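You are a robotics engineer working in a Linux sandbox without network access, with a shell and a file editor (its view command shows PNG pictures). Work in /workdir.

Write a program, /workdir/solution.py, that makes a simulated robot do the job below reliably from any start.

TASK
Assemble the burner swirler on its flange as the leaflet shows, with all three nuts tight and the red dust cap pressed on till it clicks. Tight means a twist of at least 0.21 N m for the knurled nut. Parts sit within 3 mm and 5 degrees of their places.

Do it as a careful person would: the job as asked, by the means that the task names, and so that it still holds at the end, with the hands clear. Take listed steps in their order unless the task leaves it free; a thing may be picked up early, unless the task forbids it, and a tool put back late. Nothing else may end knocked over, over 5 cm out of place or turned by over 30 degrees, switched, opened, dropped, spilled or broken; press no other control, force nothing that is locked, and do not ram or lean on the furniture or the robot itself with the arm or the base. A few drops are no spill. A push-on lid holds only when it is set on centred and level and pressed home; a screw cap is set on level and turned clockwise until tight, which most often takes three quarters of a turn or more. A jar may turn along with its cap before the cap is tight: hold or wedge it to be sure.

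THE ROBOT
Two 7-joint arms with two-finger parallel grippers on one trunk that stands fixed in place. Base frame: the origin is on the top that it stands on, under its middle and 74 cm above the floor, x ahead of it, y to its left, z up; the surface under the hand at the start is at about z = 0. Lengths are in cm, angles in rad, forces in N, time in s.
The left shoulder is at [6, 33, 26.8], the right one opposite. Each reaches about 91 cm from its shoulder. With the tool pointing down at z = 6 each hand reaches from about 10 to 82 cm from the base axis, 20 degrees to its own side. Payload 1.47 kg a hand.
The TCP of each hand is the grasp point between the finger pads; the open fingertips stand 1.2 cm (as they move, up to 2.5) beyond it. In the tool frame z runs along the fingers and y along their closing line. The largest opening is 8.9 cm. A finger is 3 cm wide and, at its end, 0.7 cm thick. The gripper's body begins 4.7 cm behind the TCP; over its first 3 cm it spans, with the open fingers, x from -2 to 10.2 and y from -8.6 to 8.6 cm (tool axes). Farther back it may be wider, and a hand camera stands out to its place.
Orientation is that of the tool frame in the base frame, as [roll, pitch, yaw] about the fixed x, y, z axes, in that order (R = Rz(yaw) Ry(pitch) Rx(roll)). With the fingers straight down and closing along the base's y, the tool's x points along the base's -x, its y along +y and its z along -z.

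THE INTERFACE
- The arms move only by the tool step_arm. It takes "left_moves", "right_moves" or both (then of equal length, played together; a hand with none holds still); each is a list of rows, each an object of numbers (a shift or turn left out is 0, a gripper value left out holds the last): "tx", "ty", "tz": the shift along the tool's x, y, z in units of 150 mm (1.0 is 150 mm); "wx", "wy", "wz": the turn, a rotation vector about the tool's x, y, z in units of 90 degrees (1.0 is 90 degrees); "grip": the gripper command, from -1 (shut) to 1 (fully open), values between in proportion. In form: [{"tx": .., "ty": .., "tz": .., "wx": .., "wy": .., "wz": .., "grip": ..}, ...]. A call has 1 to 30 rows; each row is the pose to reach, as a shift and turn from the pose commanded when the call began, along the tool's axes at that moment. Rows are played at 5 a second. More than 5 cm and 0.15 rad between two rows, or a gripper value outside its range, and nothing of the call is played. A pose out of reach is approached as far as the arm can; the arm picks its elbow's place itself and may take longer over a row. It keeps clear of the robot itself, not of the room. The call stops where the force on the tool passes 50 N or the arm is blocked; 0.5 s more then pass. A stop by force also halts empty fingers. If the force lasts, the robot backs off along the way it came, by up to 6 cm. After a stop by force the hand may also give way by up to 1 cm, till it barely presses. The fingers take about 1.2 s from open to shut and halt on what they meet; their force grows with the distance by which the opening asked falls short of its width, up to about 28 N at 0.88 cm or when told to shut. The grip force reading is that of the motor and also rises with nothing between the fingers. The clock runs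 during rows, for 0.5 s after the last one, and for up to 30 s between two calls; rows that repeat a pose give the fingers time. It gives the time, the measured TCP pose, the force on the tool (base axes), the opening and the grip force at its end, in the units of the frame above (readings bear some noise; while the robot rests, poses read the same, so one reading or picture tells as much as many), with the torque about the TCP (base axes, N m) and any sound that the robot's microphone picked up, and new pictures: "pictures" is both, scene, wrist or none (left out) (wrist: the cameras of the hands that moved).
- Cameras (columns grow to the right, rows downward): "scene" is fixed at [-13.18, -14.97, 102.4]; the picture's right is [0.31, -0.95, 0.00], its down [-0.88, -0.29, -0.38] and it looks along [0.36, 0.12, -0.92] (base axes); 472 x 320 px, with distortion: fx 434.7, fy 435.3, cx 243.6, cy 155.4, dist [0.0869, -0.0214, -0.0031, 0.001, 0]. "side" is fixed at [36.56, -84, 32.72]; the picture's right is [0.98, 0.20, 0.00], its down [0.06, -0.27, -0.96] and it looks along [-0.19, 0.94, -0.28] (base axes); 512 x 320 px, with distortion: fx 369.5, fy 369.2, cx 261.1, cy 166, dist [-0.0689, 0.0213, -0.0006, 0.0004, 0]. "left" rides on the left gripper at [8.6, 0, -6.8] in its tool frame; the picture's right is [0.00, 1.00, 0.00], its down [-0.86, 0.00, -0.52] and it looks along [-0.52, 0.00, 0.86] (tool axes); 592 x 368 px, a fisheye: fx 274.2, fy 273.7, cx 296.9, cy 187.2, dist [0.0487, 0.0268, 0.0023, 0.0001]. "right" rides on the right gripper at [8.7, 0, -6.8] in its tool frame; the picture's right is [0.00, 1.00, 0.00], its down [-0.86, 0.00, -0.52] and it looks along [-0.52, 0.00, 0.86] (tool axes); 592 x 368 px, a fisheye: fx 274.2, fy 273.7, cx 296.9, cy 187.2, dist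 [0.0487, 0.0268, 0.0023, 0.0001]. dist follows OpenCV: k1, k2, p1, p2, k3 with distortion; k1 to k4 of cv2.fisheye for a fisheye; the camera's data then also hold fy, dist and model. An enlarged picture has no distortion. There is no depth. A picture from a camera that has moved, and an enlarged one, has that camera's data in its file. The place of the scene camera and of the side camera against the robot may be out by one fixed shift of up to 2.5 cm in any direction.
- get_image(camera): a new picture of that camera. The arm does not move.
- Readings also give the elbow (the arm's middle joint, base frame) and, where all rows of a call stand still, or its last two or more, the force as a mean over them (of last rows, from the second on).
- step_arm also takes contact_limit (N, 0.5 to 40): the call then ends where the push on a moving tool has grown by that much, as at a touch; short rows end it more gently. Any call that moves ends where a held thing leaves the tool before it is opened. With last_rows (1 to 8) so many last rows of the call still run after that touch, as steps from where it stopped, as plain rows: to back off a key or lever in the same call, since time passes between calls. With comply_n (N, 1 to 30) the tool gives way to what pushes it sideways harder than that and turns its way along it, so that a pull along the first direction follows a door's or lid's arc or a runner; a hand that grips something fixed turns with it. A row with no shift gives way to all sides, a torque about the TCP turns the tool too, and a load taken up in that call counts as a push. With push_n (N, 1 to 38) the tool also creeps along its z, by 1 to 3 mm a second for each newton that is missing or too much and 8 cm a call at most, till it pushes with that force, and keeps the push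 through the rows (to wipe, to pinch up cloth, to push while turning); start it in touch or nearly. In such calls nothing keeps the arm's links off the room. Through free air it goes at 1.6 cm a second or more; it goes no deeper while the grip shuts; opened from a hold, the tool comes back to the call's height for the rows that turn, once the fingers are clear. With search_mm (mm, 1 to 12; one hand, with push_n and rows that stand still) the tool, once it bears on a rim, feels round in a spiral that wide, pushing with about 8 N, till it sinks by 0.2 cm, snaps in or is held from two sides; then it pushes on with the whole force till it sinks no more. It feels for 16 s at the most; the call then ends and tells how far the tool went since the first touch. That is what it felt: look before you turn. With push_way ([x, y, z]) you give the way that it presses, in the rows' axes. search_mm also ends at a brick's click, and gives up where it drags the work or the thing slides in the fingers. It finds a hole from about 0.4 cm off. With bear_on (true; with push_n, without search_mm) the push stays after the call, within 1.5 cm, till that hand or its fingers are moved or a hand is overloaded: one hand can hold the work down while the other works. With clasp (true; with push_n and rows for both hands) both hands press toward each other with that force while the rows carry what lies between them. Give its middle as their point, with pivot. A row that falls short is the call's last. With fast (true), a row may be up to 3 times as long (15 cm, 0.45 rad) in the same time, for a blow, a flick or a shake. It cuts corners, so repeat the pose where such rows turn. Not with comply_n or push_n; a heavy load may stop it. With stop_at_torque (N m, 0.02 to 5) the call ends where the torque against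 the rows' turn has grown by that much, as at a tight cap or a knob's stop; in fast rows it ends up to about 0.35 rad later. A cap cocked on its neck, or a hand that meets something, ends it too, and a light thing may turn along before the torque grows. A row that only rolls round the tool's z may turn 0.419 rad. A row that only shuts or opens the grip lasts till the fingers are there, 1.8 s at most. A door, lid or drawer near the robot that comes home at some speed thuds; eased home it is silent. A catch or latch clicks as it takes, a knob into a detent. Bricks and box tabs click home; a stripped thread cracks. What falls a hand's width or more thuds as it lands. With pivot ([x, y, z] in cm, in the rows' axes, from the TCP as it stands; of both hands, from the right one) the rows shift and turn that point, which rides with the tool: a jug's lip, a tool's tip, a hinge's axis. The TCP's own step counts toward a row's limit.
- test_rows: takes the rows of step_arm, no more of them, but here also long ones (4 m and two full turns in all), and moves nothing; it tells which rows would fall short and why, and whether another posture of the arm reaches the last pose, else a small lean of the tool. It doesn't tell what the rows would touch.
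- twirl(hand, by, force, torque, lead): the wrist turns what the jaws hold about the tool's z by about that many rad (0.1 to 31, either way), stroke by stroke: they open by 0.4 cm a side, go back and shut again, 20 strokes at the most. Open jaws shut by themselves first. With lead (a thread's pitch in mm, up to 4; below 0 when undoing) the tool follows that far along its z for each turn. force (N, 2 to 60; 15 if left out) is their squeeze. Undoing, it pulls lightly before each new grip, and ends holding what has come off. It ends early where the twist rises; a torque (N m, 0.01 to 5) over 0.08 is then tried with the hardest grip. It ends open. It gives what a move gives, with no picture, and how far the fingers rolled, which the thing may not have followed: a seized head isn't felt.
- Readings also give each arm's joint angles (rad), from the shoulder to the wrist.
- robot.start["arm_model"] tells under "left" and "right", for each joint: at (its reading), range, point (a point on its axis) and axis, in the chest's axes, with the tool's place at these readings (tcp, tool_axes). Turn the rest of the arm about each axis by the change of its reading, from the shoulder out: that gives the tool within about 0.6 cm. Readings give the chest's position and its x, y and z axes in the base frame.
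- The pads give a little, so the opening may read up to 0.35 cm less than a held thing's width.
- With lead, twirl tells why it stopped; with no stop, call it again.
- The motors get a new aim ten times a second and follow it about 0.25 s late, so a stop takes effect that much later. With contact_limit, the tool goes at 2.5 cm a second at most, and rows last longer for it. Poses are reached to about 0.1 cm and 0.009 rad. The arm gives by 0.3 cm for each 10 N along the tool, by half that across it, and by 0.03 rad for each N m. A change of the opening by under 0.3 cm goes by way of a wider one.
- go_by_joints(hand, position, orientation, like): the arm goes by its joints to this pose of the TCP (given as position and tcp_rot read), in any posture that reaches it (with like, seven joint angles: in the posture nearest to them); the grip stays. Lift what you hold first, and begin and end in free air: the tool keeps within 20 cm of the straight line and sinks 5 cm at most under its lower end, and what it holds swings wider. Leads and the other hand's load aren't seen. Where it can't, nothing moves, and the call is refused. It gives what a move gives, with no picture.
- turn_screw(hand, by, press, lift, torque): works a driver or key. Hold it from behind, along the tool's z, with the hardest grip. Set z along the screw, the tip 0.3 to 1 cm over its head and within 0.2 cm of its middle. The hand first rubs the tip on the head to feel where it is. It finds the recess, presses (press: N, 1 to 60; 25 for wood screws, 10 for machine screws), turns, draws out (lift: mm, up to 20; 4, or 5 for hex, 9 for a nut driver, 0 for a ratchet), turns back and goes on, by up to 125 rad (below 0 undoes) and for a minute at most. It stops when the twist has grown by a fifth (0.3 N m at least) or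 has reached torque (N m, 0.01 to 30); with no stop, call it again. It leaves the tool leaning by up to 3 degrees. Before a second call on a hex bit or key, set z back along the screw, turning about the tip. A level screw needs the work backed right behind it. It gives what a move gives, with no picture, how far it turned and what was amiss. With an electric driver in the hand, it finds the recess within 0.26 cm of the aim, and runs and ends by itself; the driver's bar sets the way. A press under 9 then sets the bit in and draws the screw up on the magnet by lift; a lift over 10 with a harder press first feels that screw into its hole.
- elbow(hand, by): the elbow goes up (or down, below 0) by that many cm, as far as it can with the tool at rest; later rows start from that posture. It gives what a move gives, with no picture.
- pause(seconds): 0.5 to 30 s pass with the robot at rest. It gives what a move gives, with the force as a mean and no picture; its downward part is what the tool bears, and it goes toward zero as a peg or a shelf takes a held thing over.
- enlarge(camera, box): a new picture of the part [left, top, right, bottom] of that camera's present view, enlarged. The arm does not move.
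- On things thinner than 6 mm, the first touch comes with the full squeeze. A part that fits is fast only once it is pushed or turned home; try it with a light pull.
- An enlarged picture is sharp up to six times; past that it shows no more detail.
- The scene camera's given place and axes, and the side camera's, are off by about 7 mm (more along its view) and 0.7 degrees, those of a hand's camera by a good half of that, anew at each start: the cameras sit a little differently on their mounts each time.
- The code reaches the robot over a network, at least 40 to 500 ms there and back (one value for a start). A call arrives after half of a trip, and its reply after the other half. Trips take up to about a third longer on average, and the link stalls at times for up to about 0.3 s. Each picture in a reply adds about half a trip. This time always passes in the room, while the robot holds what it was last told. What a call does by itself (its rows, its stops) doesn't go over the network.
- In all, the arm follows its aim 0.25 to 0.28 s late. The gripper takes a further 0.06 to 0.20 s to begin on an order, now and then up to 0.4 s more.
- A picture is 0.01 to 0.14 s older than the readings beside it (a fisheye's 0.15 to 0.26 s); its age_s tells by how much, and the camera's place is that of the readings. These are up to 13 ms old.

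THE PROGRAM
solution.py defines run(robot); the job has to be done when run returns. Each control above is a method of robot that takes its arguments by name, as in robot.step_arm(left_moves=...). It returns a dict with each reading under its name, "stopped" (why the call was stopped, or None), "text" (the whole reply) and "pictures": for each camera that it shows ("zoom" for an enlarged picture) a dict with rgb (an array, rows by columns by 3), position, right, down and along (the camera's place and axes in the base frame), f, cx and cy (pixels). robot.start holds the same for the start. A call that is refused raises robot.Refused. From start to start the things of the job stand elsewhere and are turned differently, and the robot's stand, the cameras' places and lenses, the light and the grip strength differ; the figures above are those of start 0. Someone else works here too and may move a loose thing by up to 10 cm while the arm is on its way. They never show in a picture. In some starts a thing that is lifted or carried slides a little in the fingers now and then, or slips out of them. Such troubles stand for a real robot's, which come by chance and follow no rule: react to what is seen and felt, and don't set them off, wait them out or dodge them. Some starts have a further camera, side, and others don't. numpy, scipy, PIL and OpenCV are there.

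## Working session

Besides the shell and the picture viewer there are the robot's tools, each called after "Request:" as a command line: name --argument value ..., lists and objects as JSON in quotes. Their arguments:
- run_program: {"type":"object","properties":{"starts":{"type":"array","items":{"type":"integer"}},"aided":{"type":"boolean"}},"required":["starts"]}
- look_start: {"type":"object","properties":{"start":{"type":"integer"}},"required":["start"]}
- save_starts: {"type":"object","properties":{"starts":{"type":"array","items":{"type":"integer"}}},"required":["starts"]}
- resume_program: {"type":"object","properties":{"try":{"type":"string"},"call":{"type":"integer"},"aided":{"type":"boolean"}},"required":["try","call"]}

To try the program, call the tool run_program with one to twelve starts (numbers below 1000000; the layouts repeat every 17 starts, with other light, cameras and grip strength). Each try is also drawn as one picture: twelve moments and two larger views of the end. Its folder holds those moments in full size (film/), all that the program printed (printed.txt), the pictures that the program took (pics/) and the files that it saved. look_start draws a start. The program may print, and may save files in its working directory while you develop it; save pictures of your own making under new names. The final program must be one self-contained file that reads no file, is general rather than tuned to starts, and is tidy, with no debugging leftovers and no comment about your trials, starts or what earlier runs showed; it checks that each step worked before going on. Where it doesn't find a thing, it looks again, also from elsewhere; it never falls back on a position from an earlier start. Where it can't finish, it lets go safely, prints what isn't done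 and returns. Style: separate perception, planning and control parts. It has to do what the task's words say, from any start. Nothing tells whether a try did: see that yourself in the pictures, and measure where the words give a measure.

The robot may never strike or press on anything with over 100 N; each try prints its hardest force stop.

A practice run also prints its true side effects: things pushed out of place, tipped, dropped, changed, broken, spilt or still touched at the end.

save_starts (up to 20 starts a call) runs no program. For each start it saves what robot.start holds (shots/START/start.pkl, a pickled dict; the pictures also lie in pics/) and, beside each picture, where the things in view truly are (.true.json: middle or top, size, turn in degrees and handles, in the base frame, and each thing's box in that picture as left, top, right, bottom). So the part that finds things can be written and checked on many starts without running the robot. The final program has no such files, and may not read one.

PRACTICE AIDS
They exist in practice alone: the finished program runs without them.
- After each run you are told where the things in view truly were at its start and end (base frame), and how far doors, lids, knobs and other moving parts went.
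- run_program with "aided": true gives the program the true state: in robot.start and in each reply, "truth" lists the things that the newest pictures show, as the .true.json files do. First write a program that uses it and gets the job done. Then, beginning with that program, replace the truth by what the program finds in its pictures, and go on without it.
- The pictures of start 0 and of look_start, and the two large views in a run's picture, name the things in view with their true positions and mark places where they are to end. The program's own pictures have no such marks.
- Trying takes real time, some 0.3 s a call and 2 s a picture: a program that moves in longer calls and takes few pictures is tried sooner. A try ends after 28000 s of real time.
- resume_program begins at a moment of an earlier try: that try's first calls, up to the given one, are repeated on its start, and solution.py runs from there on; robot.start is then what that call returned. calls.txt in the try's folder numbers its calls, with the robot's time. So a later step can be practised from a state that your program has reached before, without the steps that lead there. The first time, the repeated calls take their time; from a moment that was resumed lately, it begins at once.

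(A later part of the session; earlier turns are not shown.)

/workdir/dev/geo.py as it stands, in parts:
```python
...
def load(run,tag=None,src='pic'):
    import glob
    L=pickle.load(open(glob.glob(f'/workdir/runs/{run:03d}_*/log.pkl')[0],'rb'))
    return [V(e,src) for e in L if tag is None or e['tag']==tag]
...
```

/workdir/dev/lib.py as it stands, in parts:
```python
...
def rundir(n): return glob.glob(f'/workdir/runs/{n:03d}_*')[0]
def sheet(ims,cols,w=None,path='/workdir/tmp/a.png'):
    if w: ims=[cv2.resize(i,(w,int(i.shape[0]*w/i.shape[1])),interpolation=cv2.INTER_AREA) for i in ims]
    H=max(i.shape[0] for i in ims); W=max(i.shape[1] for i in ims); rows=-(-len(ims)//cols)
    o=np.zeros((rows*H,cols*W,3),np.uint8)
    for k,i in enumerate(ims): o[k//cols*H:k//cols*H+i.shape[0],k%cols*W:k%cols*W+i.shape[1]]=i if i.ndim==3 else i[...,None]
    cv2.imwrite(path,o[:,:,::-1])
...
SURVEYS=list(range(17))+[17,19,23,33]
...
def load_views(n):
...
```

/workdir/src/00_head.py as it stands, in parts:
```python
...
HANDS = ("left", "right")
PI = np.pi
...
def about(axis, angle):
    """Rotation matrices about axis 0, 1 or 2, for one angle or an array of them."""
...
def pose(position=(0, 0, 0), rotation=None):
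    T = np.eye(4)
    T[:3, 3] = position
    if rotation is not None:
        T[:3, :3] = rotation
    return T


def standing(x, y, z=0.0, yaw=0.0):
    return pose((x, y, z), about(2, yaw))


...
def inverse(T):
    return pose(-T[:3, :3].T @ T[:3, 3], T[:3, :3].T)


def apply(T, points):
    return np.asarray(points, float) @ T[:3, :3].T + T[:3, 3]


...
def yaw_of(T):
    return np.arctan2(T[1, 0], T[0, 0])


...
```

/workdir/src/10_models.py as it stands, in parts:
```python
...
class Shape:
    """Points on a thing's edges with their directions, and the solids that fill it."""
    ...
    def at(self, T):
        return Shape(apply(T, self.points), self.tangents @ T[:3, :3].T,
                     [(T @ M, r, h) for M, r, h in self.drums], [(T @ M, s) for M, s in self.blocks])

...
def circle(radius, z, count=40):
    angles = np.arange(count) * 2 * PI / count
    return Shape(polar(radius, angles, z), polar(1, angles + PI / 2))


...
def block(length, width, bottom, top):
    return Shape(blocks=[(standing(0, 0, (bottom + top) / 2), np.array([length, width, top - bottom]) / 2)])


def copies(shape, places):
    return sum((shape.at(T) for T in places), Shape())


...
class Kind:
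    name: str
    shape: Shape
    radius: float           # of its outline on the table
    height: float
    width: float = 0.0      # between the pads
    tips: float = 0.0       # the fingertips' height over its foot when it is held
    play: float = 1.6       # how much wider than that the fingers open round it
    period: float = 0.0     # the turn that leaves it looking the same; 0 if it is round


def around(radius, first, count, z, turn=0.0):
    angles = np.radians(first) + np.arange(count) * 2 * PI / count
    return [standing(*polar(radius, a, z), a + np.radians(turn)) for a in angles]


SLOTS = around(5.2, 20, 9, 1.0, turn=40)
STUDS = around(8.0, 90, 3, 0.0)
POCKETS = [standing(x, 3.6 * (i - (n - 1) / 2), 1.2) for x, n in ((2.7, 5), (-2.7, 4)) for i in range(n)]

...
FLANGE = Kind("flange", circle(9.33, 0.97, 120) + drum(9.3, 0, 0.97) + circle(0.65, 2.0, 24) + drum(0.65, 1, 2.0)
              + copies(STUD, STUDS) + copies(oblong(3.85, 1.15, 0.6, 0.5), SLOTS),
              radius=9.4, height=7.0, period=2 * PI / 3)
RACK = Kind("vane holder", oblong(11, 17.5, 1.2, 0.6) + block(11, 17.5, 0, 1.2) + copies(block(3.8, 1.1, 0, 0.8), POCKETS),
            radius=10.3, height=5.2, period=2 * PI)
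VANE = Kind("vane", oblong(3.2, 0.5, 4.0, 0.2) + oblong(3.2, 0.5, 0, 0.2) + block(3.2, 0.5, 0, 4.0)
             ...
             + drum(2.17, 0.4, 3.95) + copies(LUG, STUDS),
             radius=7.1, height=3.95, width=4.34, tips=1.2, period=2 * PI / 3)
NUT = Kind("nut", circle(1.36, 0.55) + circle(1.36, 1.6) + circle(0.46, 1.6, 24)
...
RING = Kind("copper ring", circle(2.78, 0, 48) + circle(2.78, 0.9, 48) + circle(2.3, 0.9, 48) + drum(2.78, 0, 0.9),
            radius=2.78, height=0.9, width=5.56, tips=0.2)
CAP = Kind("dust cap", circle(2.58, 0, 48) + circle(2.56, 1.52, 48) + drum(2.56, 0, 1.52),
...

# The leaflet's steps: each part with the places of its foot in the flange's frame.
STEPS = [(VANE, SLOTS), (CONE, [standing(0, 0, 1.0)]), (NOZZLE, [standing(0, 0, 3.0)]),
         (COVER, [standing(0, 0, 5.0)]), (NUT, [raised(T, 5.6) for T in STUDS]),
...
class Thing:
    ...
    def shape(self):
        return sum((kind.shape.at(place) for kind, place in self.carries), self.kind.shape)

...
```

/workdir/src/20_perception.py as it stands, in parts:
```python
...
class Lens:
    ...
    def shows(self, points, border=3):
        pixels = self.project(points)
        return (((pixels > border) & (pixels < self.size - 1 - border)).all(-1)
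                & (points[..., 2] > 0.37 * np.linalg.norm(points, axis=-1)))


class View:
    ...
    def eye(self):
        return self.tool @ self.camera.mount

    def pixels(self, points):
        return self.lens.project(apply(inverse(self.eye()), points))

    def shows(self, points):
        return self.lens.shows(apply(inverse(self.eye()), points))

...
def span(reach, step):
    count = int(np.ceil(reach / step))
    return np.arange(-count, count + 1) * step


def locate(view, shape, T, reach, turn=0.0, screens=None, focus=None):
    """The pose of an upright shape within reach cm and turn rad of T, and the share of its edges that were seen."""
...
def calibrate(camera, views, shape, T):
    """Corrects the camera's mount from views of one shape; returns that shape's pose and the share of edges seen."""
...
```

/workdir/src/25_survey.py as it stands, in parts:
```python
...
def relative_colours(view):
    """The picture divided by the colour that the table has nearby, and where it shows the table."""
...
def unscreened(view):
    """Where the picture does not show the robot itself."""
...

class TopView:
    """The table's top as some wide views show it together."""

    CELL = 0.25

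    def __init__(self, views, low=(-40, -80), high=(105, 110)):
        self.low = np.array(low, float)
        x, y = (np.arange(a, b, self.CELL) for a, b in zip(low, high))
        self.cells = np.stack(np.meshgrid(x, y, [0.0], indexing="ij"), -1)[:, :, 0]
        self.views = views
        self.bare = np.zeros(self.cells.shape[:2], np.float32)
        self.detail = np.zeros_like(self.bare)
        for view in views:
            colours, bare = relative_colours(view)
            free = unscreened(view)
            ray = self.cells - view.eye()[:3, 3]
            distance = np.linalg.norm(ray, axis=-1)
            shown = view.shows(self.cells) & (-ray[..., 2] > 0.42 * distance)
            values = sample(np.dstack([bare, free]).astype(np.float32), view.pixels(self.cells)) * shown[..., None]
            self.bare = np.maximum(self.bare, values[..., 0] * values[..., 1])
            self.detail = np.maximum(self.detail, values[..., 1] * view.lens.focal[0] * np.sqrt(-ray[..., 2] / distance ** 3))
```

View /workdir/tmp/a.png

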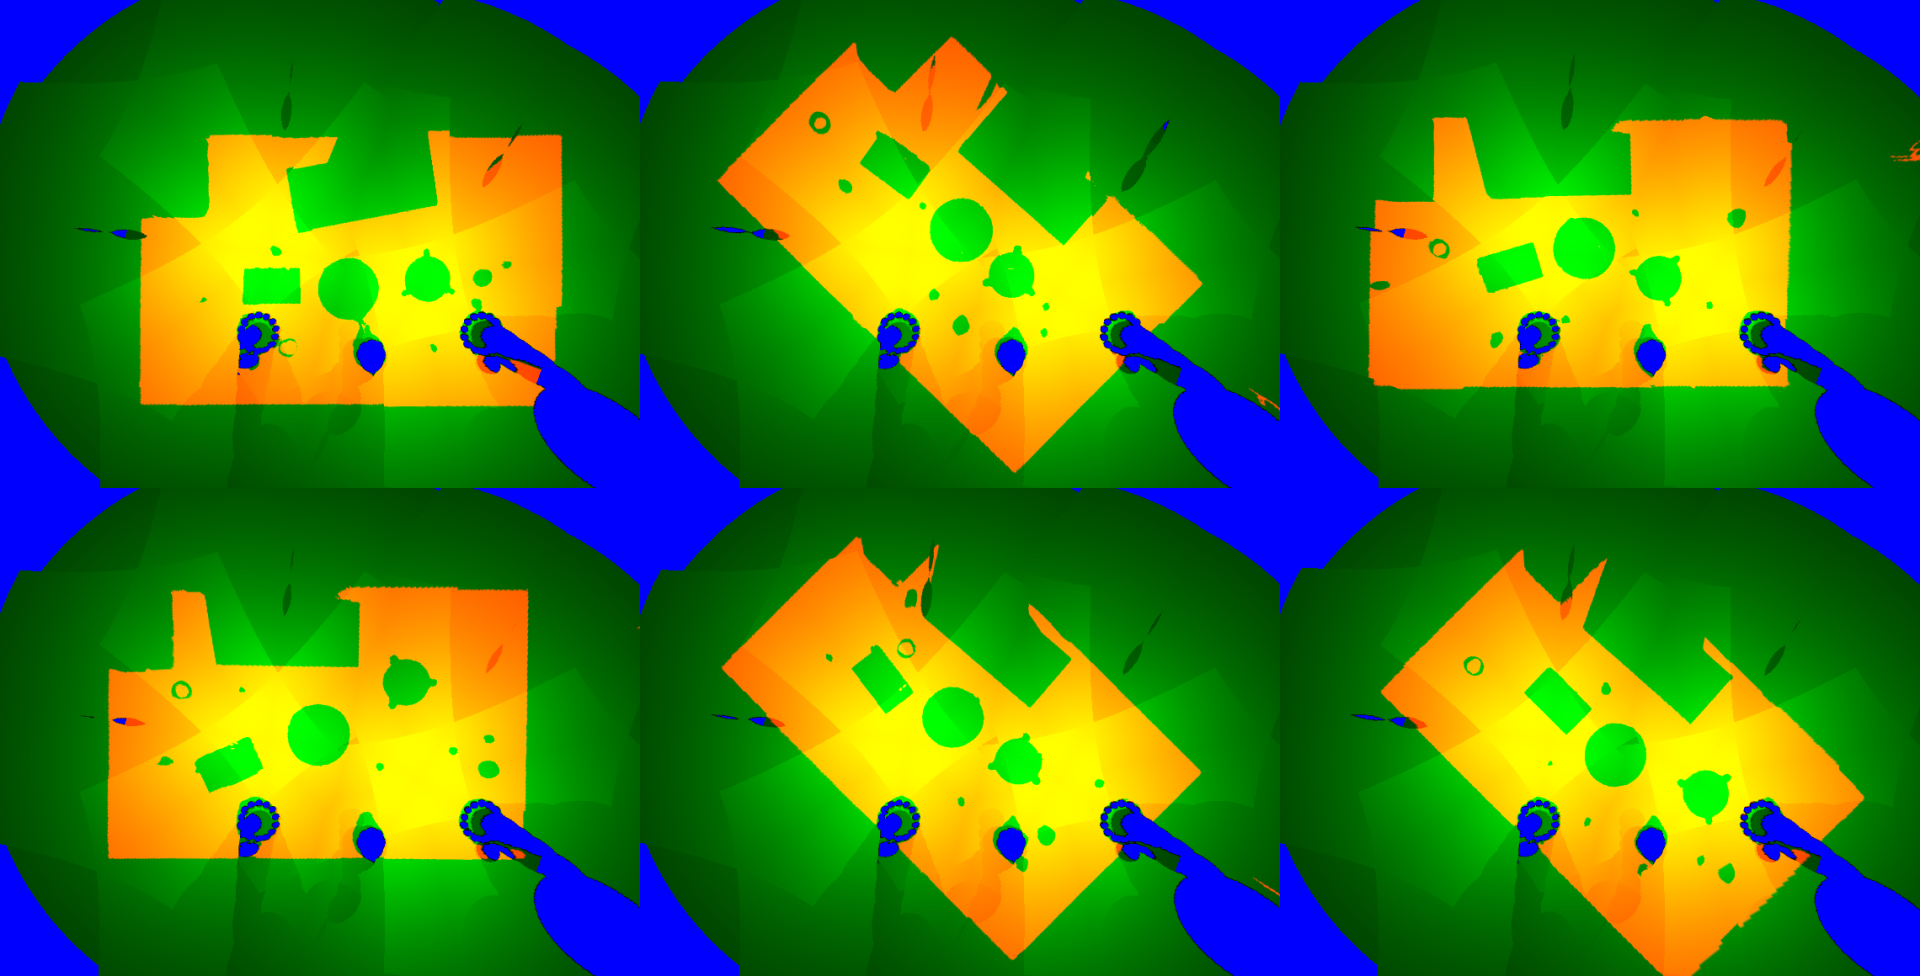

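```bash
cd /workdir && python3 - <<'E'
s=open('src/25_survey.py').read()
s=s[:s.index('class TopView')]
s+='''class TopView:
    """A level area as some wide views show it together. T is the pose of its corner."""

    def __init__(self, views, T, size, cell=0.3):
        self.views, self.T, self.cell = views, T, cell
        self.shape = tuple(4 * int(np.ceil(length / cell / 4)) for length in size)
        self.cells = self.place(np.moveaxis(np.indices(self.shape), 0, -1))
        self.pictures = [(*relative_colours(view), unscreened(view)) for view in views]
        bare, detail = zip(*(self.lay(view, bare, free, 0.0) for view, (_, bare, free) in zip(views, self.pictures)))
        self.detail = np.max(detail, 0)      # pixels per cm in the best view
        self.bare = np.max(np.array(bare) * (np.array(detail) > 0.4 * self.detail), 0)

    def place(self, index, z=0.0):
        index = np.asarray(index, float)
        return apply(self.T, np.concatenate([self.cell * index, np.full(index.shape[:-1] + (1,), z)], -1))

    def lay(self, view, image, free, z):
        """An image of a view laid on the level z, and how many of its pixels come to a cm there."""
        coarse = self.place(4 * np.moveaxis(np.indices(np.array(self.shape) // 4), 0, -1) + 1.5, z)
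        ray = view.eye()[:3, 3] - coarse
        distance = np.linalg.norm(ray, axis=-1)
        steep = np.maximum(ray[..., 2] / distance, 0)
        detail = view.lens.focal[0] * np.sqrt(steep) / distance * (steep > 0.42)
        fine = cv2.resize(np.dstack([view.pixels(coarse), detail]).astype(np.float32), self.shape[::-1])
        laid = cv2.remap(np.dstack([image * free, free]).astype(np.float32), fine[..., :2].copy(), None, cv2.INTER_LINEAR)
        return laid[..., 0], fine[..., 2] * (laid[..., 1] > 0.99)

    def table(self):
        """The pose of a corner of the table's top, and its size."""
        bare = cv2.morphologyEx((self.bare > 0.5).astype(np.uint8), cv2.MORPH_OPEN, np.ones((5, 5)))
        _, labels, stats, _ = cv2.connectedComponentsWithStats(bare)
        cells = self.cells[labels == 1 + stats[1:, cv2.CC_STAT_AREA].argmax()]
        middle, size, degrees = cv2.minAreaRect(cells[:, :2].astype(np.float32))
        return standing(*middle, 0, np.radians(degrees)) @ standing(-size[0] / 2, -size[1] / 2), np.array(size)

    def match(self, kind, inside):
        """How well a kind's footprint covers inside and is ringed by bare table, at each cell; and at which yaw."""
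        steps = span(kind.radius + 2, self.cell)
        points = np.stack(np.meshgrid(steps, steps, [0.0], indexing="ij"), -1)[:, :, 0]
        best, best_yaw = np.zeros(self.shape, np.float32), np.zeros(self.shape)
        for yaw in np.arange(0, PI, 0.6 / kind.radius) if kind.oblong else [0.0]:
            gap = kind.footprint(points @ about(2, yaw))
            means = [cv2.filter2D(image, -1, (mask / mask.sum()).astype(np.float32), borderType=cv2.BORDER_CONSTANT)
                     for image, mask in ((inside, gap < 0), (self.bare, (gap > 0.6) & (gap < 1.4)))]
            score = means[0] ** 2 * means[1]
            best_yaw[score > best] = yaw
            best = np.maximum(best, score)
        return best, best_yaw
'''
open('src/25_survey.py','w').write(s)

s=open('src/10_models.py').read()
s=s.replace('''    period: float = 0.0     # the turn that leaves it looking the same; 0 if it is round
''','''    period: float = 0.0     # the turn that leaves it looking the same; 0 if it is round
    oblong: tuple = None    # the sides of its outline on the table, unless that is round
    hole: float = 0.0       # the radius within which the table shows through it

    def footprint(self, points):
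        """How far points of the table are from where it stands; below 0 under it."""
        if self.oblong:
            return (np.abs(points[..., :2]) - np.array(self.oblong) / 2).max(-1)
        radius = np.linalg.norm(points[..., :2], axis=-1)
        return np.where(radius < self.hole, 0.1, radius - self.radius)
''')
s=s.replace("radius=10.3, height=5.2, period=2 * PI)","radius=10.3, height=5.2, period=2 * PI, oblong=(11, 17.5))")
s=s.replace("radius=7.1, height=3.95, width=4.34, tips=1.2, period=2 * PI / 3)","radius=7.1, height=3.95, width=4.34, tips=1.2, period=2 * PI / 3, hole=2.2)")
s=s.replace("radius=2.78, height=0.9, width=5.56, tips=0.2)","radius=2.78, height=0.9, width=5.56, tips=0.2, hole=2.2)")
s=s.replace('''
# The leaflet's steps''','''LEAFLET = Kind("leaflet", Shape(), radius=23.2, height=26.5, oblong=(19.3, 42))

# The leaflet's steps''')
open('src/10_models.py','w').write(s)
E
cat >> dev/lib.py <<'E'
def truth_of(d,name): return [t for t in d['truth'] if name in t['name']]
def peak(tv,kind,inside):
    s,y=tv.match(kind,inside); i=np.unravel_index(s.argmax(),s.shape)
    return standing(*tv.place(i),yaw_of(tv.T)+y[i]),s[i]
E
cat > tmp/v.py <<'E'
exec(open('/workdir/dev/lib.py').read())
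import copy
out={}
for n in SURVEYS:
    d,cams,arms,views=load_views(n)
    t=time.time(); T,size=TopView(views[:8],standing(-45,-85),(160,200),0.6).table(); t1=time.time()
    tv=TopView(views[:8],T,size); t2=time.time()
    F,s=peak(tv,FLANGE,1-tv.bare); L,sl=peak(tv,LEAFLET,1-tv.bare); t3=time.time()
    tr=truth_of(d,'flange')[0]
    print(n,'table',size,round(np.degrees(yaw_of(T))),'flange err',F[:2,3]-tr['centre'][:2],round(s,2),'leaflet',L[:2,3],round(np.degrees(yaw_of(L))),round(sl,2),'t %.2f %.2f %.2f'%(t1-t,t2-t1,t3-t2))
    res={}
    for h in HANDS:
        vs=[v for v in views if v.hand==h and v.shows(apply(F,FLANGE.shape.points)).mean()>0.8 and np.linalg.norm(v.eye()[:2,3]-F[:2,3])<45]
        fits=[locate(v,FLANGE.shape,F,1.5,PI/3) for v in vs]
        best=max(fits,key=lambda f:f[1])
        m0=cams[h].mount.copy()
        Tc,q=calibrate(cams[h],vs,FLANGE.shape,best[0])
        dm=inverse(m0)@cams[h].mount
        print('   ',h,len(vs),[(round(np.degrees(yaw_of(f[0])-np.radians(tr['yaw'])+PI/3)%120-60,1),round(f[1],2)) for f in fits].__str__().replace('np.float64',''),'cal',round(q,2),Tc[:2,3]-tr['centre'][:2],dm[:3,3])
        res[h]=cams[h].mount
    out[n]=res
pickle.dump(out,open('tmp/mounts.pkl','wb'))
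E
python3 tmp/v.py
```

```text
0 table [124.8  81.6] 90 flange err [0. 0.] 0.84 leaflet [49.5  2.3] -169 0.74 t 0.21 0.21 1.58
    left 2 [((0.4), (0.82)), ((0.4), (0.79))] cal 0.8 [-0.03 -0.02] [ 0.   -0.09 -0.29]
    right 3 [((1.8), (0.63)), ((1.0), (0.69)), ((1.8), (0.62))] cal 0.7 [-0.05 -0.49] [ 0.01 -0.18  1.14]
1 table [124.89  80.52] 46 flange err [ 0.39 -0.11] 0.97 leaflet [53.22 -6.67] 137 0.68 t 0.22 0.21 1.54
    left 4 [((1.8), (0.6)), ((-0.8), (0.69)), ((2.2), (0.63)), ((0.3), (0.75))] cal 0.73 [-0.13  0.36] [0.15 0.19 0.74]
    right 2 [((39.1), (0.71)), ((40.9), (0.63))] cal 0.72 [-0.48 -0.46] [0.36 1.02 0.02]
2 table [ 80.4 124.8] 0 flange err [0.2 0. ] 0.9 leaflet [56.1 27.2] 1 0.56 t 0.19 0.19 1.48
    left 5 [((0.4), (0.67)), ((-0.0), (0.75)), ((-0.2), (0.73)), ((-0.4), (0.76)), ((0.2), (0.8))] cal 0.73 [0.02 0.01] [-0.24  0.03  0.09]
    right 2 [((-36.2), (0.67)), ((-39.4), (0.63))] cal 0.68 [-0.42 -0.6 ] [ 0.65  0.66 -0.78]
3 table [123.6  79.2] 90 flange err [0.2 0. ] 0.95 leaflet [55.5 27.5] 177 0.59 t 0.29 0.28 1.96
    left 5 [((41.3), (0.6)), ((-0.4), (0.7)), ((0.0), (0.71)), ((-0.1), (0.67)), ((-0.4), (0.71))] cal 0.7 [-0.08  0.04] [-0.43  0.75  0.03]
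    right 2 [((-1.5), (0.77)), ((41.7), (0.62))] cal 0.78 [ 0.06 -0.78] [ 0.29  0.95 -0.43]
4 table [ 81.  126.6] 0 flange err [0.2 0. ] 0.84 leaflet [53.4 16.7] 0 0.7 t 0.28 0.29 2.16
    left 5 [((0.9), (0.65)), ((-0.0), (0.74)), ((-0.2), (0.7)), ((0.1), (0.71)), ((0.1), (0.73))] cal 0.72 [ 0.05 -0.03] [ 0.16 -0.13 -0.35]
    right 2 [((0.4), (0.65)), ((0.1), (0.68))] cal 0.75 [-0.38 -0.62] [0.29 1.33 0.62]
5 table [ 80.4 124.2] 0 flange err [0.3 0.1] 0.92 leaflet [61.8 24.8] 0 0.61 t 0.21 0.20 1.57
    left 5 [((38.7), (0.59)), ((0.1), (0.75)), ((-0.0), (0.76)), ((0.5), (0.8)), ((0.0), (0.77))] cal 0.72 [-0.1   0.13] [0.05 0.12 0.12]
    right 2 [((-40.8), (0.69)), ((0.8), (0.62))] cal 0.68 [-0.1  -0.74] [0.31 0.83 0.6 ]
6 table [123.04  79.76] 45 flange err [-0.07 -0.19] 0.85 leaflet [60.92  3.66] 140 0.64 t 0.20 0.20 1.61
    left 5 [((-1.4), (0.68)), ((1.0), (0.64)), ((-0.7), (0.68)), ((2.0), (0.73)), ((40.8), (0.69))] cal 0.6 [-0.41  0.15] [ 0.58  1.46 -1.16]
    right 2 [((40.2), (0.64)), ((40.9), (0.59))] cal 0.71 [-0.56 -0.62] [0.28 0.98 0.27]
7 table [ 81.  125.4] 0 flange err [-0.  0.] 0.94 leaflet [49.2 25.1] 0 0.61 t 0.20 0.20 1.49
    left 5 [((0.1), (0.78)), ((0.4), (0.72)), ((-0.1), (0.66)), ((-0.2), (0.73)), ((0.1), (0.75))] cal 0.78 [-0.08 -0.  ] [-0.62  0.2   0.39]
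    right 2 [((-0.0), (0.74)), ((-0.0), (0.79))] cal 0.77 [-0.26 -0.6 ] [ 0.56  0.73 -0.18]
8 table [123.46  79.34] 45 flange err [-0.06  0.  ] 0.9 leaflet [54.47 -4.32] 135 0.67 t 0.20 0.20 1.59
    left 4 [((-1.1), (0.75)), ((-1.3), (0.71)), ((40.9), (0.65)), ((-0.1), (0.73))] cal 0.72 [-0.22  0.34] [ 0.03 -0.   -0.21]
    right 2 [((-38.7), (0.64)), ((-38.6), (0.62))] cal 0.65 [-0.5  -0.56] [-0.09  1.16  0.03]
9 table [ 78.  121.2] 0 flange err [-0.1  0.2] 0.88 leaflet [56.7 17.6] 175 0.7 t 0.24 0.20 1.50
    left 6 [((0.3), (0.58)), ((1.1), (0.65)), ((41.3), (0.59)), ((-39.1), (0.51)), ((1.2), (0.73)), ((0.2), (0.73))] cal 0.7 [-0.07  0.2 ] [-0.44  0.31 -1.03]
    right 2 [((-0.3), (0.77)), ((0.5), (0.62))] cal 0.72 [-0.61 -0.7 ] [ 0.26  1.09 -0.59]
10 table [125.63  82.96] 44 flange err [0.45 0.01] 0.84 leaflet [57.03 -3.75] 135 0.64 t 0.21 0.21 1.64
    left 5 [((-0.5), (0.65)), ((-0.4), (0.69)), ((-1.2), (0.52)), ((1.6), (0.76)), ((0.1), (0.71))] cal 0.7 [-0.25  0.22] [-0.08  0.58  1.11]
    right 2 [((-0.5), (0.6)), ((-39.2), (0.58))] cal 0.7 [-0.64 -0.45] [1.04 1.27 1.21]
11 table [124.73  80.61] 45 flange err [ 0.32 -0.25] 0.88 leaflet [49.8  -8.06] 141 0.69 t 0.27 0.26 2.12
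    left 5 [((-1.0), (0.7)), ((1.9), (0.66)), ((-1.4), (0.7)), ((1.3), (0.79)), ((-0.4), (0.55))] cal 0.71 [-0.19  0.21] [-0.52 -0.03 -0.01]
    right 2 [((40.8), (0.68)), ((40.8), (0.6))] cal 0.67 [-0.53 -0.72] [1.13 0.9  0.55]
12 table [124.2  79.8] 90 flange err [-0. -0.] 0.86 leaflet [56.1 12.5] -178 0.72 t 0.21 0.20 1.58
    left 3 [((0.6), (0.64)), ((0.3), (0.65)), ((0.8), (0.62))] cal 0.65 [-0.3   0.59] [-0.2   0.35  0.31]
    right 2 [((-0.1), (0.66)), ((0.4), (0.63))] cal 0.73 [ 0.15 -0.52] [-0.39  0.62  0.15]
13 table [124.31  79.76] 45 flange err [ 0.17 -0.23] 0.96 leaflet [57.44 -4.07] 135 0.64 t 0.20 0.20 1.56
    left 5 [((2.8), (0.53)), ((1.3), (0.68)), ((3.0), (0.69)), ((39.8), (0.67)), ((0.3), (0.72))] cal 0.68 [-0.21  0.26] [-0.05  0.11  0.75]
    right 2 [((39.9), (0.64)), ((41.6), (0.58))] cal 0.71 [-0.37 -0.74] [0.19 0.97 0.53]
14 table [124.8  81. ] 90 flange err [ 0.2 -0. ] 0.89 leaflet [57.  14.6] -174 0.69 t 0.20 0.19 1.53
    left 6 [((39.4), (0.49)), ((-1.1), (0.73)), ((-1.0), (0.77)), ((-0.7), (0.75)), ((-0.7), (0.76)), ((-1.3), (0.76))] cal 0.72 [-0.01 -0.06] [-0.11  0.44  0.44]
    right 2 [((-1.1), (0.67)), ((0.1), (0.63))] cal 0.74 [-0.09 -0.91] [0.29 1.33 0.84]
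15 table [ 81.34 126.15] 1 flange err [ 0.23 -0.06] 0.82 leaflet [62.06 24.57] 178 0.63 t 0.20 0.20 1.52
    left 5 [((-0.3), (0.68)), ((0.0), (0.78)), ((-0.6), (0.73)), ((-0.2), (0.75)), ((-0.4), (0.78))] cal 0.71 [-0.12  0.18] [-0.11  0.04  0.45]
    right 2 [((-37.5), (0.66)), ((-40.8), (0.62))] cal 0.71 [-0.72 -0.27] [-0.31  1.46 -0.08]
16 table [125.58  81.03] 45 flange err [ 0.12 -0.27] 0.94 leaflet [56.17 -2.71] 138 0.61 t 0.20 0.20 1.55
    left 3 [((-0.8), (0.72)), ((40.7), (0.59)), ((-0.2), (0.78))] cal 0.72 [0.16 0.39] [-0.31  0.38  0.96]
    right 2 [((0.1), (0.65)), ((1.2), (0.67))] cal 0.74 [-0.13 -0.62] [0.32 0.9  0.52]
17 table [125.24  81.5 ] 89 flange err [-0.23  0.39] 0.81 leaflet [49.82  2.3 ] -168 0.74 t 0.28 0.27 1.65
    left 2 [((0.6), (0.78)), ((-0.2), (0.76))] cal 0.73 [-0.45  0.68] [-1.06 -0.4  -0.2 ]
    right 3 [((2.3), (0.65)), ((0.3), (0.58)), ((1.5), (0.59))] cal 0.62 [-0.07 -0.31] [0.89 1.11 0.47]
19 table [124.8  81.6] 90 flange err [ 0.2 -0.3] 0.9 leaflet [56.4 27.2] -180 0.55 t 0.20 0.20 1.56
    left 5 [((0.4), (0.65)), ((-0.1), (0.66)), ((0.8), (0.71)), ((1.0), (0.77)), ((0.2), (0.72))] cal 0.76 [ 0.01 -0.02] [ 0.12 -0.01  0.57]
    right 2 [((-0.1), (0.69)), ((39.5), (0.63))] cal 0.75 [-0.4  -0.74] [-0.13  1.21 -0.25]
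23 table [124.73  81.88] 45 flange err [ 0.15 -0.33] 0.9 leaflet [61.34  3.73] 140 0.62 t 0.21 0.20 1.59
    left 5 [((3.1), (0.6)), ((1.6), (0.65)), ((-2.0), (0.62)), ((39.1), (0.61)), ((-0.4), (0.71))] cal 0.63 [-0.3   0.15] [0.3  0.93 0.16]
    right 2 [((-40.4), (0.59)), ((41.0), (0.58))] cal 0.66 [-0.3  -0.77] [0.01 0.81 0.93]
33 table [124.31  80.61] 45 flange err [ 0.2  -0.25] 0.91 leaflet [56.05 -2.06] 138 0.64 t 0.27 0.26 1.95
    left 3 [((-0.6), (0.68)), ((39.9), (0.59)), ((-1.2), (0.78))] cal 0.73 [-0.03  0.46] [-0.13  0.44  0.77]
    right 2 [((0.7), (0.65)), ((-39.1), (0.69))] cal 0.69 [-0.03 -0.57] [ 0.36  0.75 -0.21]
```

```bash
cd /workdir && python3 - <<'E'
s=open('src/10_models.py').read()
s=s.replace('''LEAFLET = Kind("leaflet", Shape(), radius=23.2, height=26.5, oblong=(19.3, 42))
''','''LEAFLET = Kind("leaflet", board(-9.65, 4.5, 26.5, 42) + board(9.65, 4.5, 26.5, 42),
               radius=23.2, height=26.5, oblong=(19.3, 42))
''')
s=s.replace('''def copies(shape, places):''','''def board(foot, ridge, height, width):
    """A thin board that leans from x = foot on the table to x = ridge."""
    T = pose((foot, 0, 0), about(1, np.arctan2(ridge - foot, height)))
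    return block(0.4, width, 0, np.hypot(ridge - foot, height)).at(T)


def copies(shape, places):''')
open('src/10_models.py','w').write(s)
E
cat >> dev/lib.py <<'E'
def draw(view,pts,im=None,col=(0,255,0),r=1):
    im=np.ascontiguousarray(view.rgb.astype(np.uint8)) if im is None else im
    ok=view.shows(pts)
    for p in view.pixels(pts[ok]): cv2.circle(im,(int(p[0]*16),int(p[1]*16)),int(r*16),col,-1,cv2.LINE_AA,4)
    return im
def wire(shape):
    out=[]
    for M,h in shape.blocks:
        for ax in range(3):
            o=[a for a in range(3) if a!=ax]
            for s1 in(-1,1):
                for s2 in(-1,1):
                    p=np.zeros((40,3)); p[:,ax]=np.linspace(-h[ax],h[ax],40); p[:,o[0]]=s1*h[o[0]]; p[:,o[1]]=s2*h[o[1]]; out.append(apply(M,p))
    return np.vstack(out)
E
cat > tmp/v.py <<'E'
exec(open('/workdir/dev/lib.py').read())
ims=[]
for n in (0,6,2):
    d,cams,arms,views=load_views(n)
    T,size=TopView(views[:8],standing(-45,-85),(160,200),0.6).table()
    tv=TopView(views[:8],T,size,0.5)
    L,sl=peak(tv,LEAFLET,1-tv.bare)
    if L[:2,0]@L[:2,3]<0: L=L@standing(0,0,0,PI)
    for k in (0,3,4,7): ims.append(draw(views[k],wire(LEAFLET.shape.at(L))))
sheet(ims,4,500)
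E
python3 tmp/v.py
```

```text
(no output)
```

View /workdir/tmp/a.png

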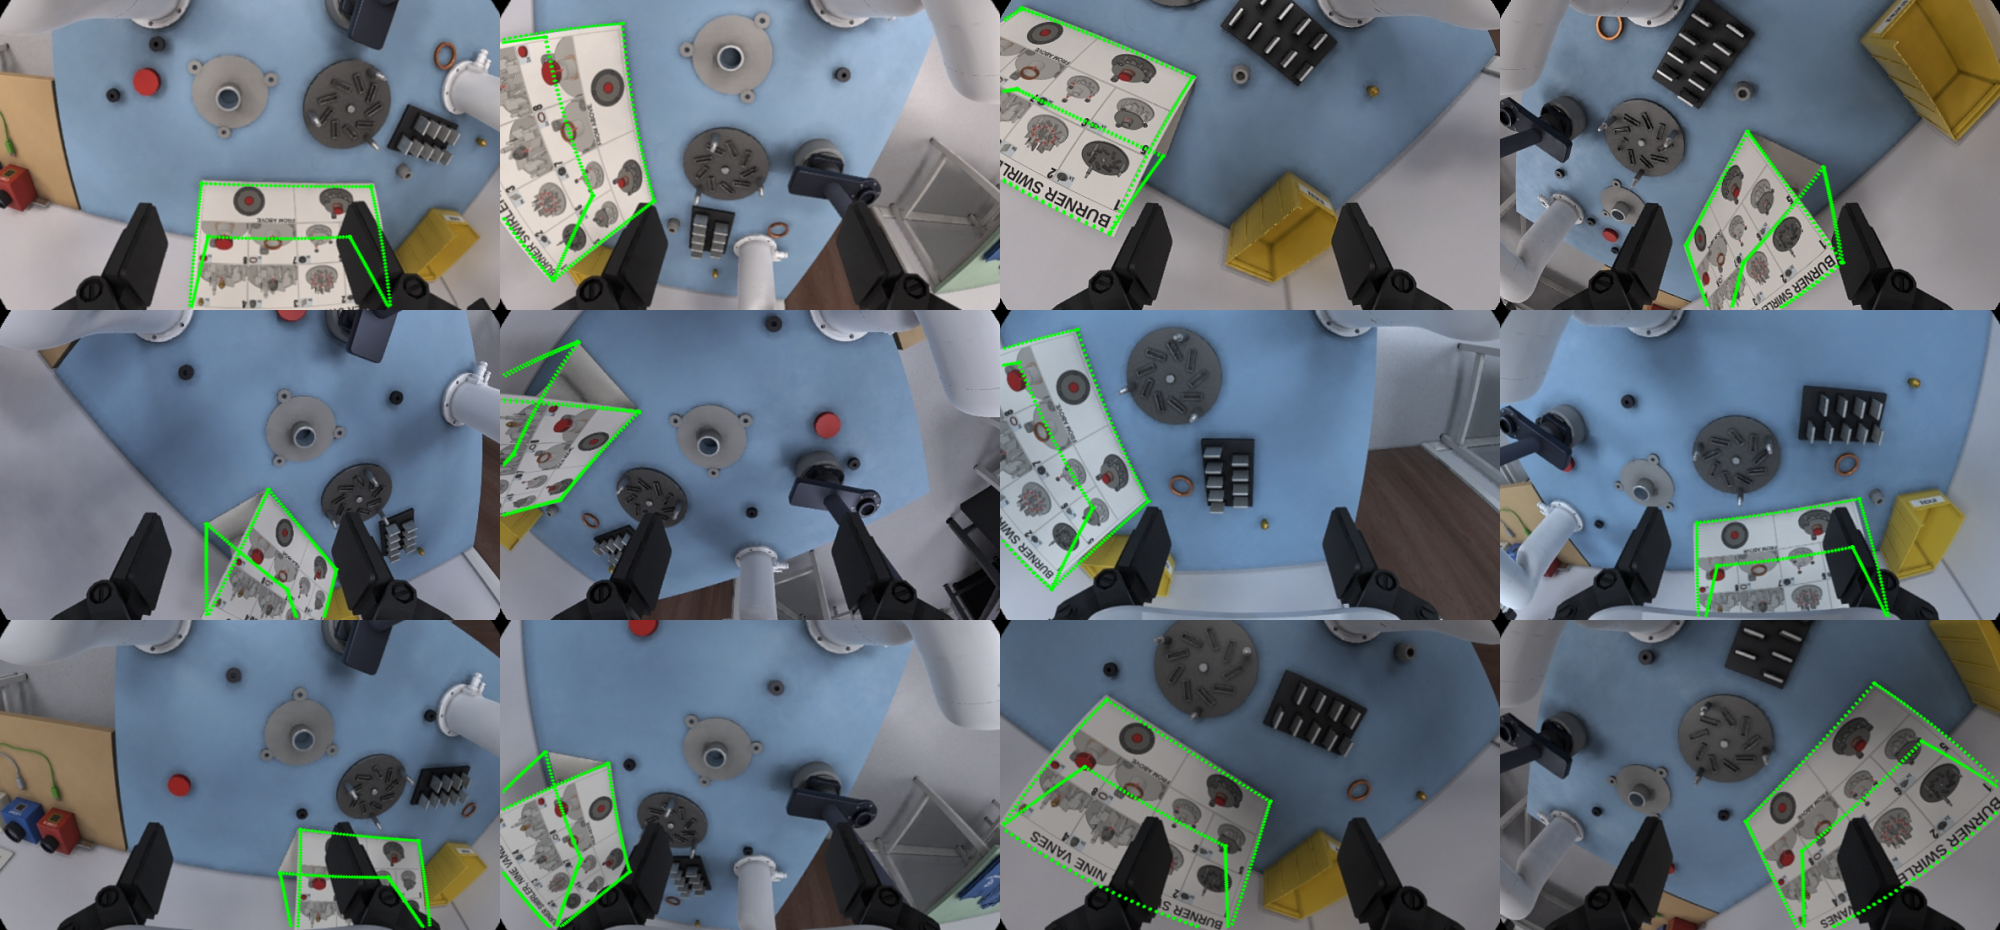

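```bash
cd /workdir && cat > tmp/v.py <<'E'
exec(open('/workdir/dev/lib.py').read())
for r in (4,5,7,8,9,10,13,15):
    try: log=pickle.load(open(rundir(r)+'/log.pkl','rb'))
    except Exception as e: print(r,e); continue
    print(r,[(i,e['tag'],e['cam'][0],np.asarray(e['pic']['rgb']).shape[0]) for i,e in enumerate(log) if e.get('pic') is not None])
E
python3 tmp/v.py | cut -c1-1800
```

```text
4 [(0, 'flange', 'l', 592), (1, 'flange', 'l', 592), (2, 'flange', 'l', 592), (3, 'fingers', 'l', 368), (4, 'fingers', 'l', 368), (5, 'fingers', 'l', 368), (6, 'fingers', 'l', 368), (7, 'fingers', 'l', 368), (8, 'fingers', 'l', 368), (9, 'fingers', 'l', 592), (10, 'flange', 'r', 592), (11, 'flange', 'r', 592), (12, 'flange', 'r', 592), (13, 'flange', 'r', 592), (14, 'flange', 'r', 592), (15, 'flange', 'r', 592), (16, 'cover', 'r', 592), (17, 'cover', 'r', 592), (18, 'cover', 'r', 592), (19, 'cover', 'r', 592), (20, 'pole', 'r', 368), (21, 'pole', 'r', 368), (22, '', 's', 320), (23, '', 's', 320)]
5 [(0, 'nozzle', 'l', 592), (1, 'ring', 'l', 592), (2, 'cone', 'l', 592), (3, 'ring', 'l', 592), (4, 'nozzle', 'l', 592), (5, 'cone', 'l', 592), (6, 'ring', 'l', 592), (7, 'nozzle', 'l', 592), (8, 'cone', 'l', 592), (9, 'rack', 'l', 592), (10, 'rack', 'l', 592), (11, 'rack', 'l', 592), (12, 'slots', 'l', 592), (13, 'flange', 'l', 592), (14, 'flange', 'l', 592), (15, 'flange', 'l', 592), (16, 'flange', 'l', 592), (17, 'nut', 'r', 592), (18, 'wide', 'r', 368), (19, 'nut', 'r', 592), (20, 'hand', 'r', 592), (21, 'hand', 'r', 592), (22, 'hand', 'r', 592), (23, 'hand', 'r', 592), (24, 'hand', 'r', 592), (25, 'hand', 'r', 368), (26, 'hand', 'r', 592), (27, 'pole', 'r', 592), (28, 'pole', 'r', 368), (29, 'pole', 'r', 368), (30, '', 's', 320), (31, '', 's', 320)]
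7 [(0, 'heldvane', 'l', 592), (1, 'heldvane', 'l', 592), (2, 'heldvane', 'l', 592), (3, 'heldvane', 'l', 592), (4, 'heldvane', 'l', 592), (5, 'heldvane', 'l', 592), (6, 'heldvane', 'l', 592), (7, 'heldvane', 'l', 592), (8, 'heldvane', 'l', 592), (9, 'heldcone', 'l', 592), (10, 'heldnozzle', 'l', 592), (11, 'done', 'l', 592)]
8 [(0, 'heldcover', 'r', 592), (1, 'covered', 'r', 592), (2, 'nut', 'r', 592), (3, 'heldnut', 'r', 592), (4, 'nut', 'r', 592), (5, 'nut', 'r', 592)]
9 [(0, 'nut', 'r', 592), (1, 'nut', 'r', 592), (2, 'heldnut', 'r', 592), (3, 'nut', 'r', 592)]
10 [(0, 'nut', 'r', 592), (1, 'cap', 'r', 592), (2, 'cap', 'r', 592), (3, 'cap', 'r', 592)]
13 [(0, 'ring', 'l', 592), (1, 'ringheld', 'l', 592), (2, 'ringheld', 'l', 592), (3, 'ringheld', 'l', 592), (4, 'ringon', 'l', 592), (5, 'capheld', 'r', 592), (6, 'capheld', 'r', 592), (7, 'capheld', 'r', 592), (8, 'capheld', 'r', 592), (9, 'capon', 'r', 592)]
15 [(0, '', 'r', 368), (1, '', 'r', 368), (2, '', 'r', 368), (3, '', 'r', 368), (4, '', 'r', 368), (5, '', 'r', 368), (6, '', 'r', 368), (7, 'cap', 'r', 592), (8, 'pre', 'r', 592), (9, 'capheld', 'r', 592), (10, 'capheld', 'r', 592), (11, 'capheld', 'r', 592), (12, 'capheld', 'r', 592), (13, 'capon', 'r', 592)]
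```

```bash
cd /workdir && cat > tmp/v.py <<'E'
exec(open('/workdir/dev/lib.py').read())
L={r:pickle.load(open(rundir(r)+'/log.pkl','rb')) for r in (4,5,7,8,13)}
sel=[(4,0),(4,11),(5,12),(5,9),(7,0),(7,8),(7,9),(7,10),(7,11),(8,0),(8,3),(13,1)]
sheet([np.asarray(L[r][i]['pic']['rgb']) for r,i in sel],4,490)
E
python3 tmp/v.py
```

```text
(no output)
```

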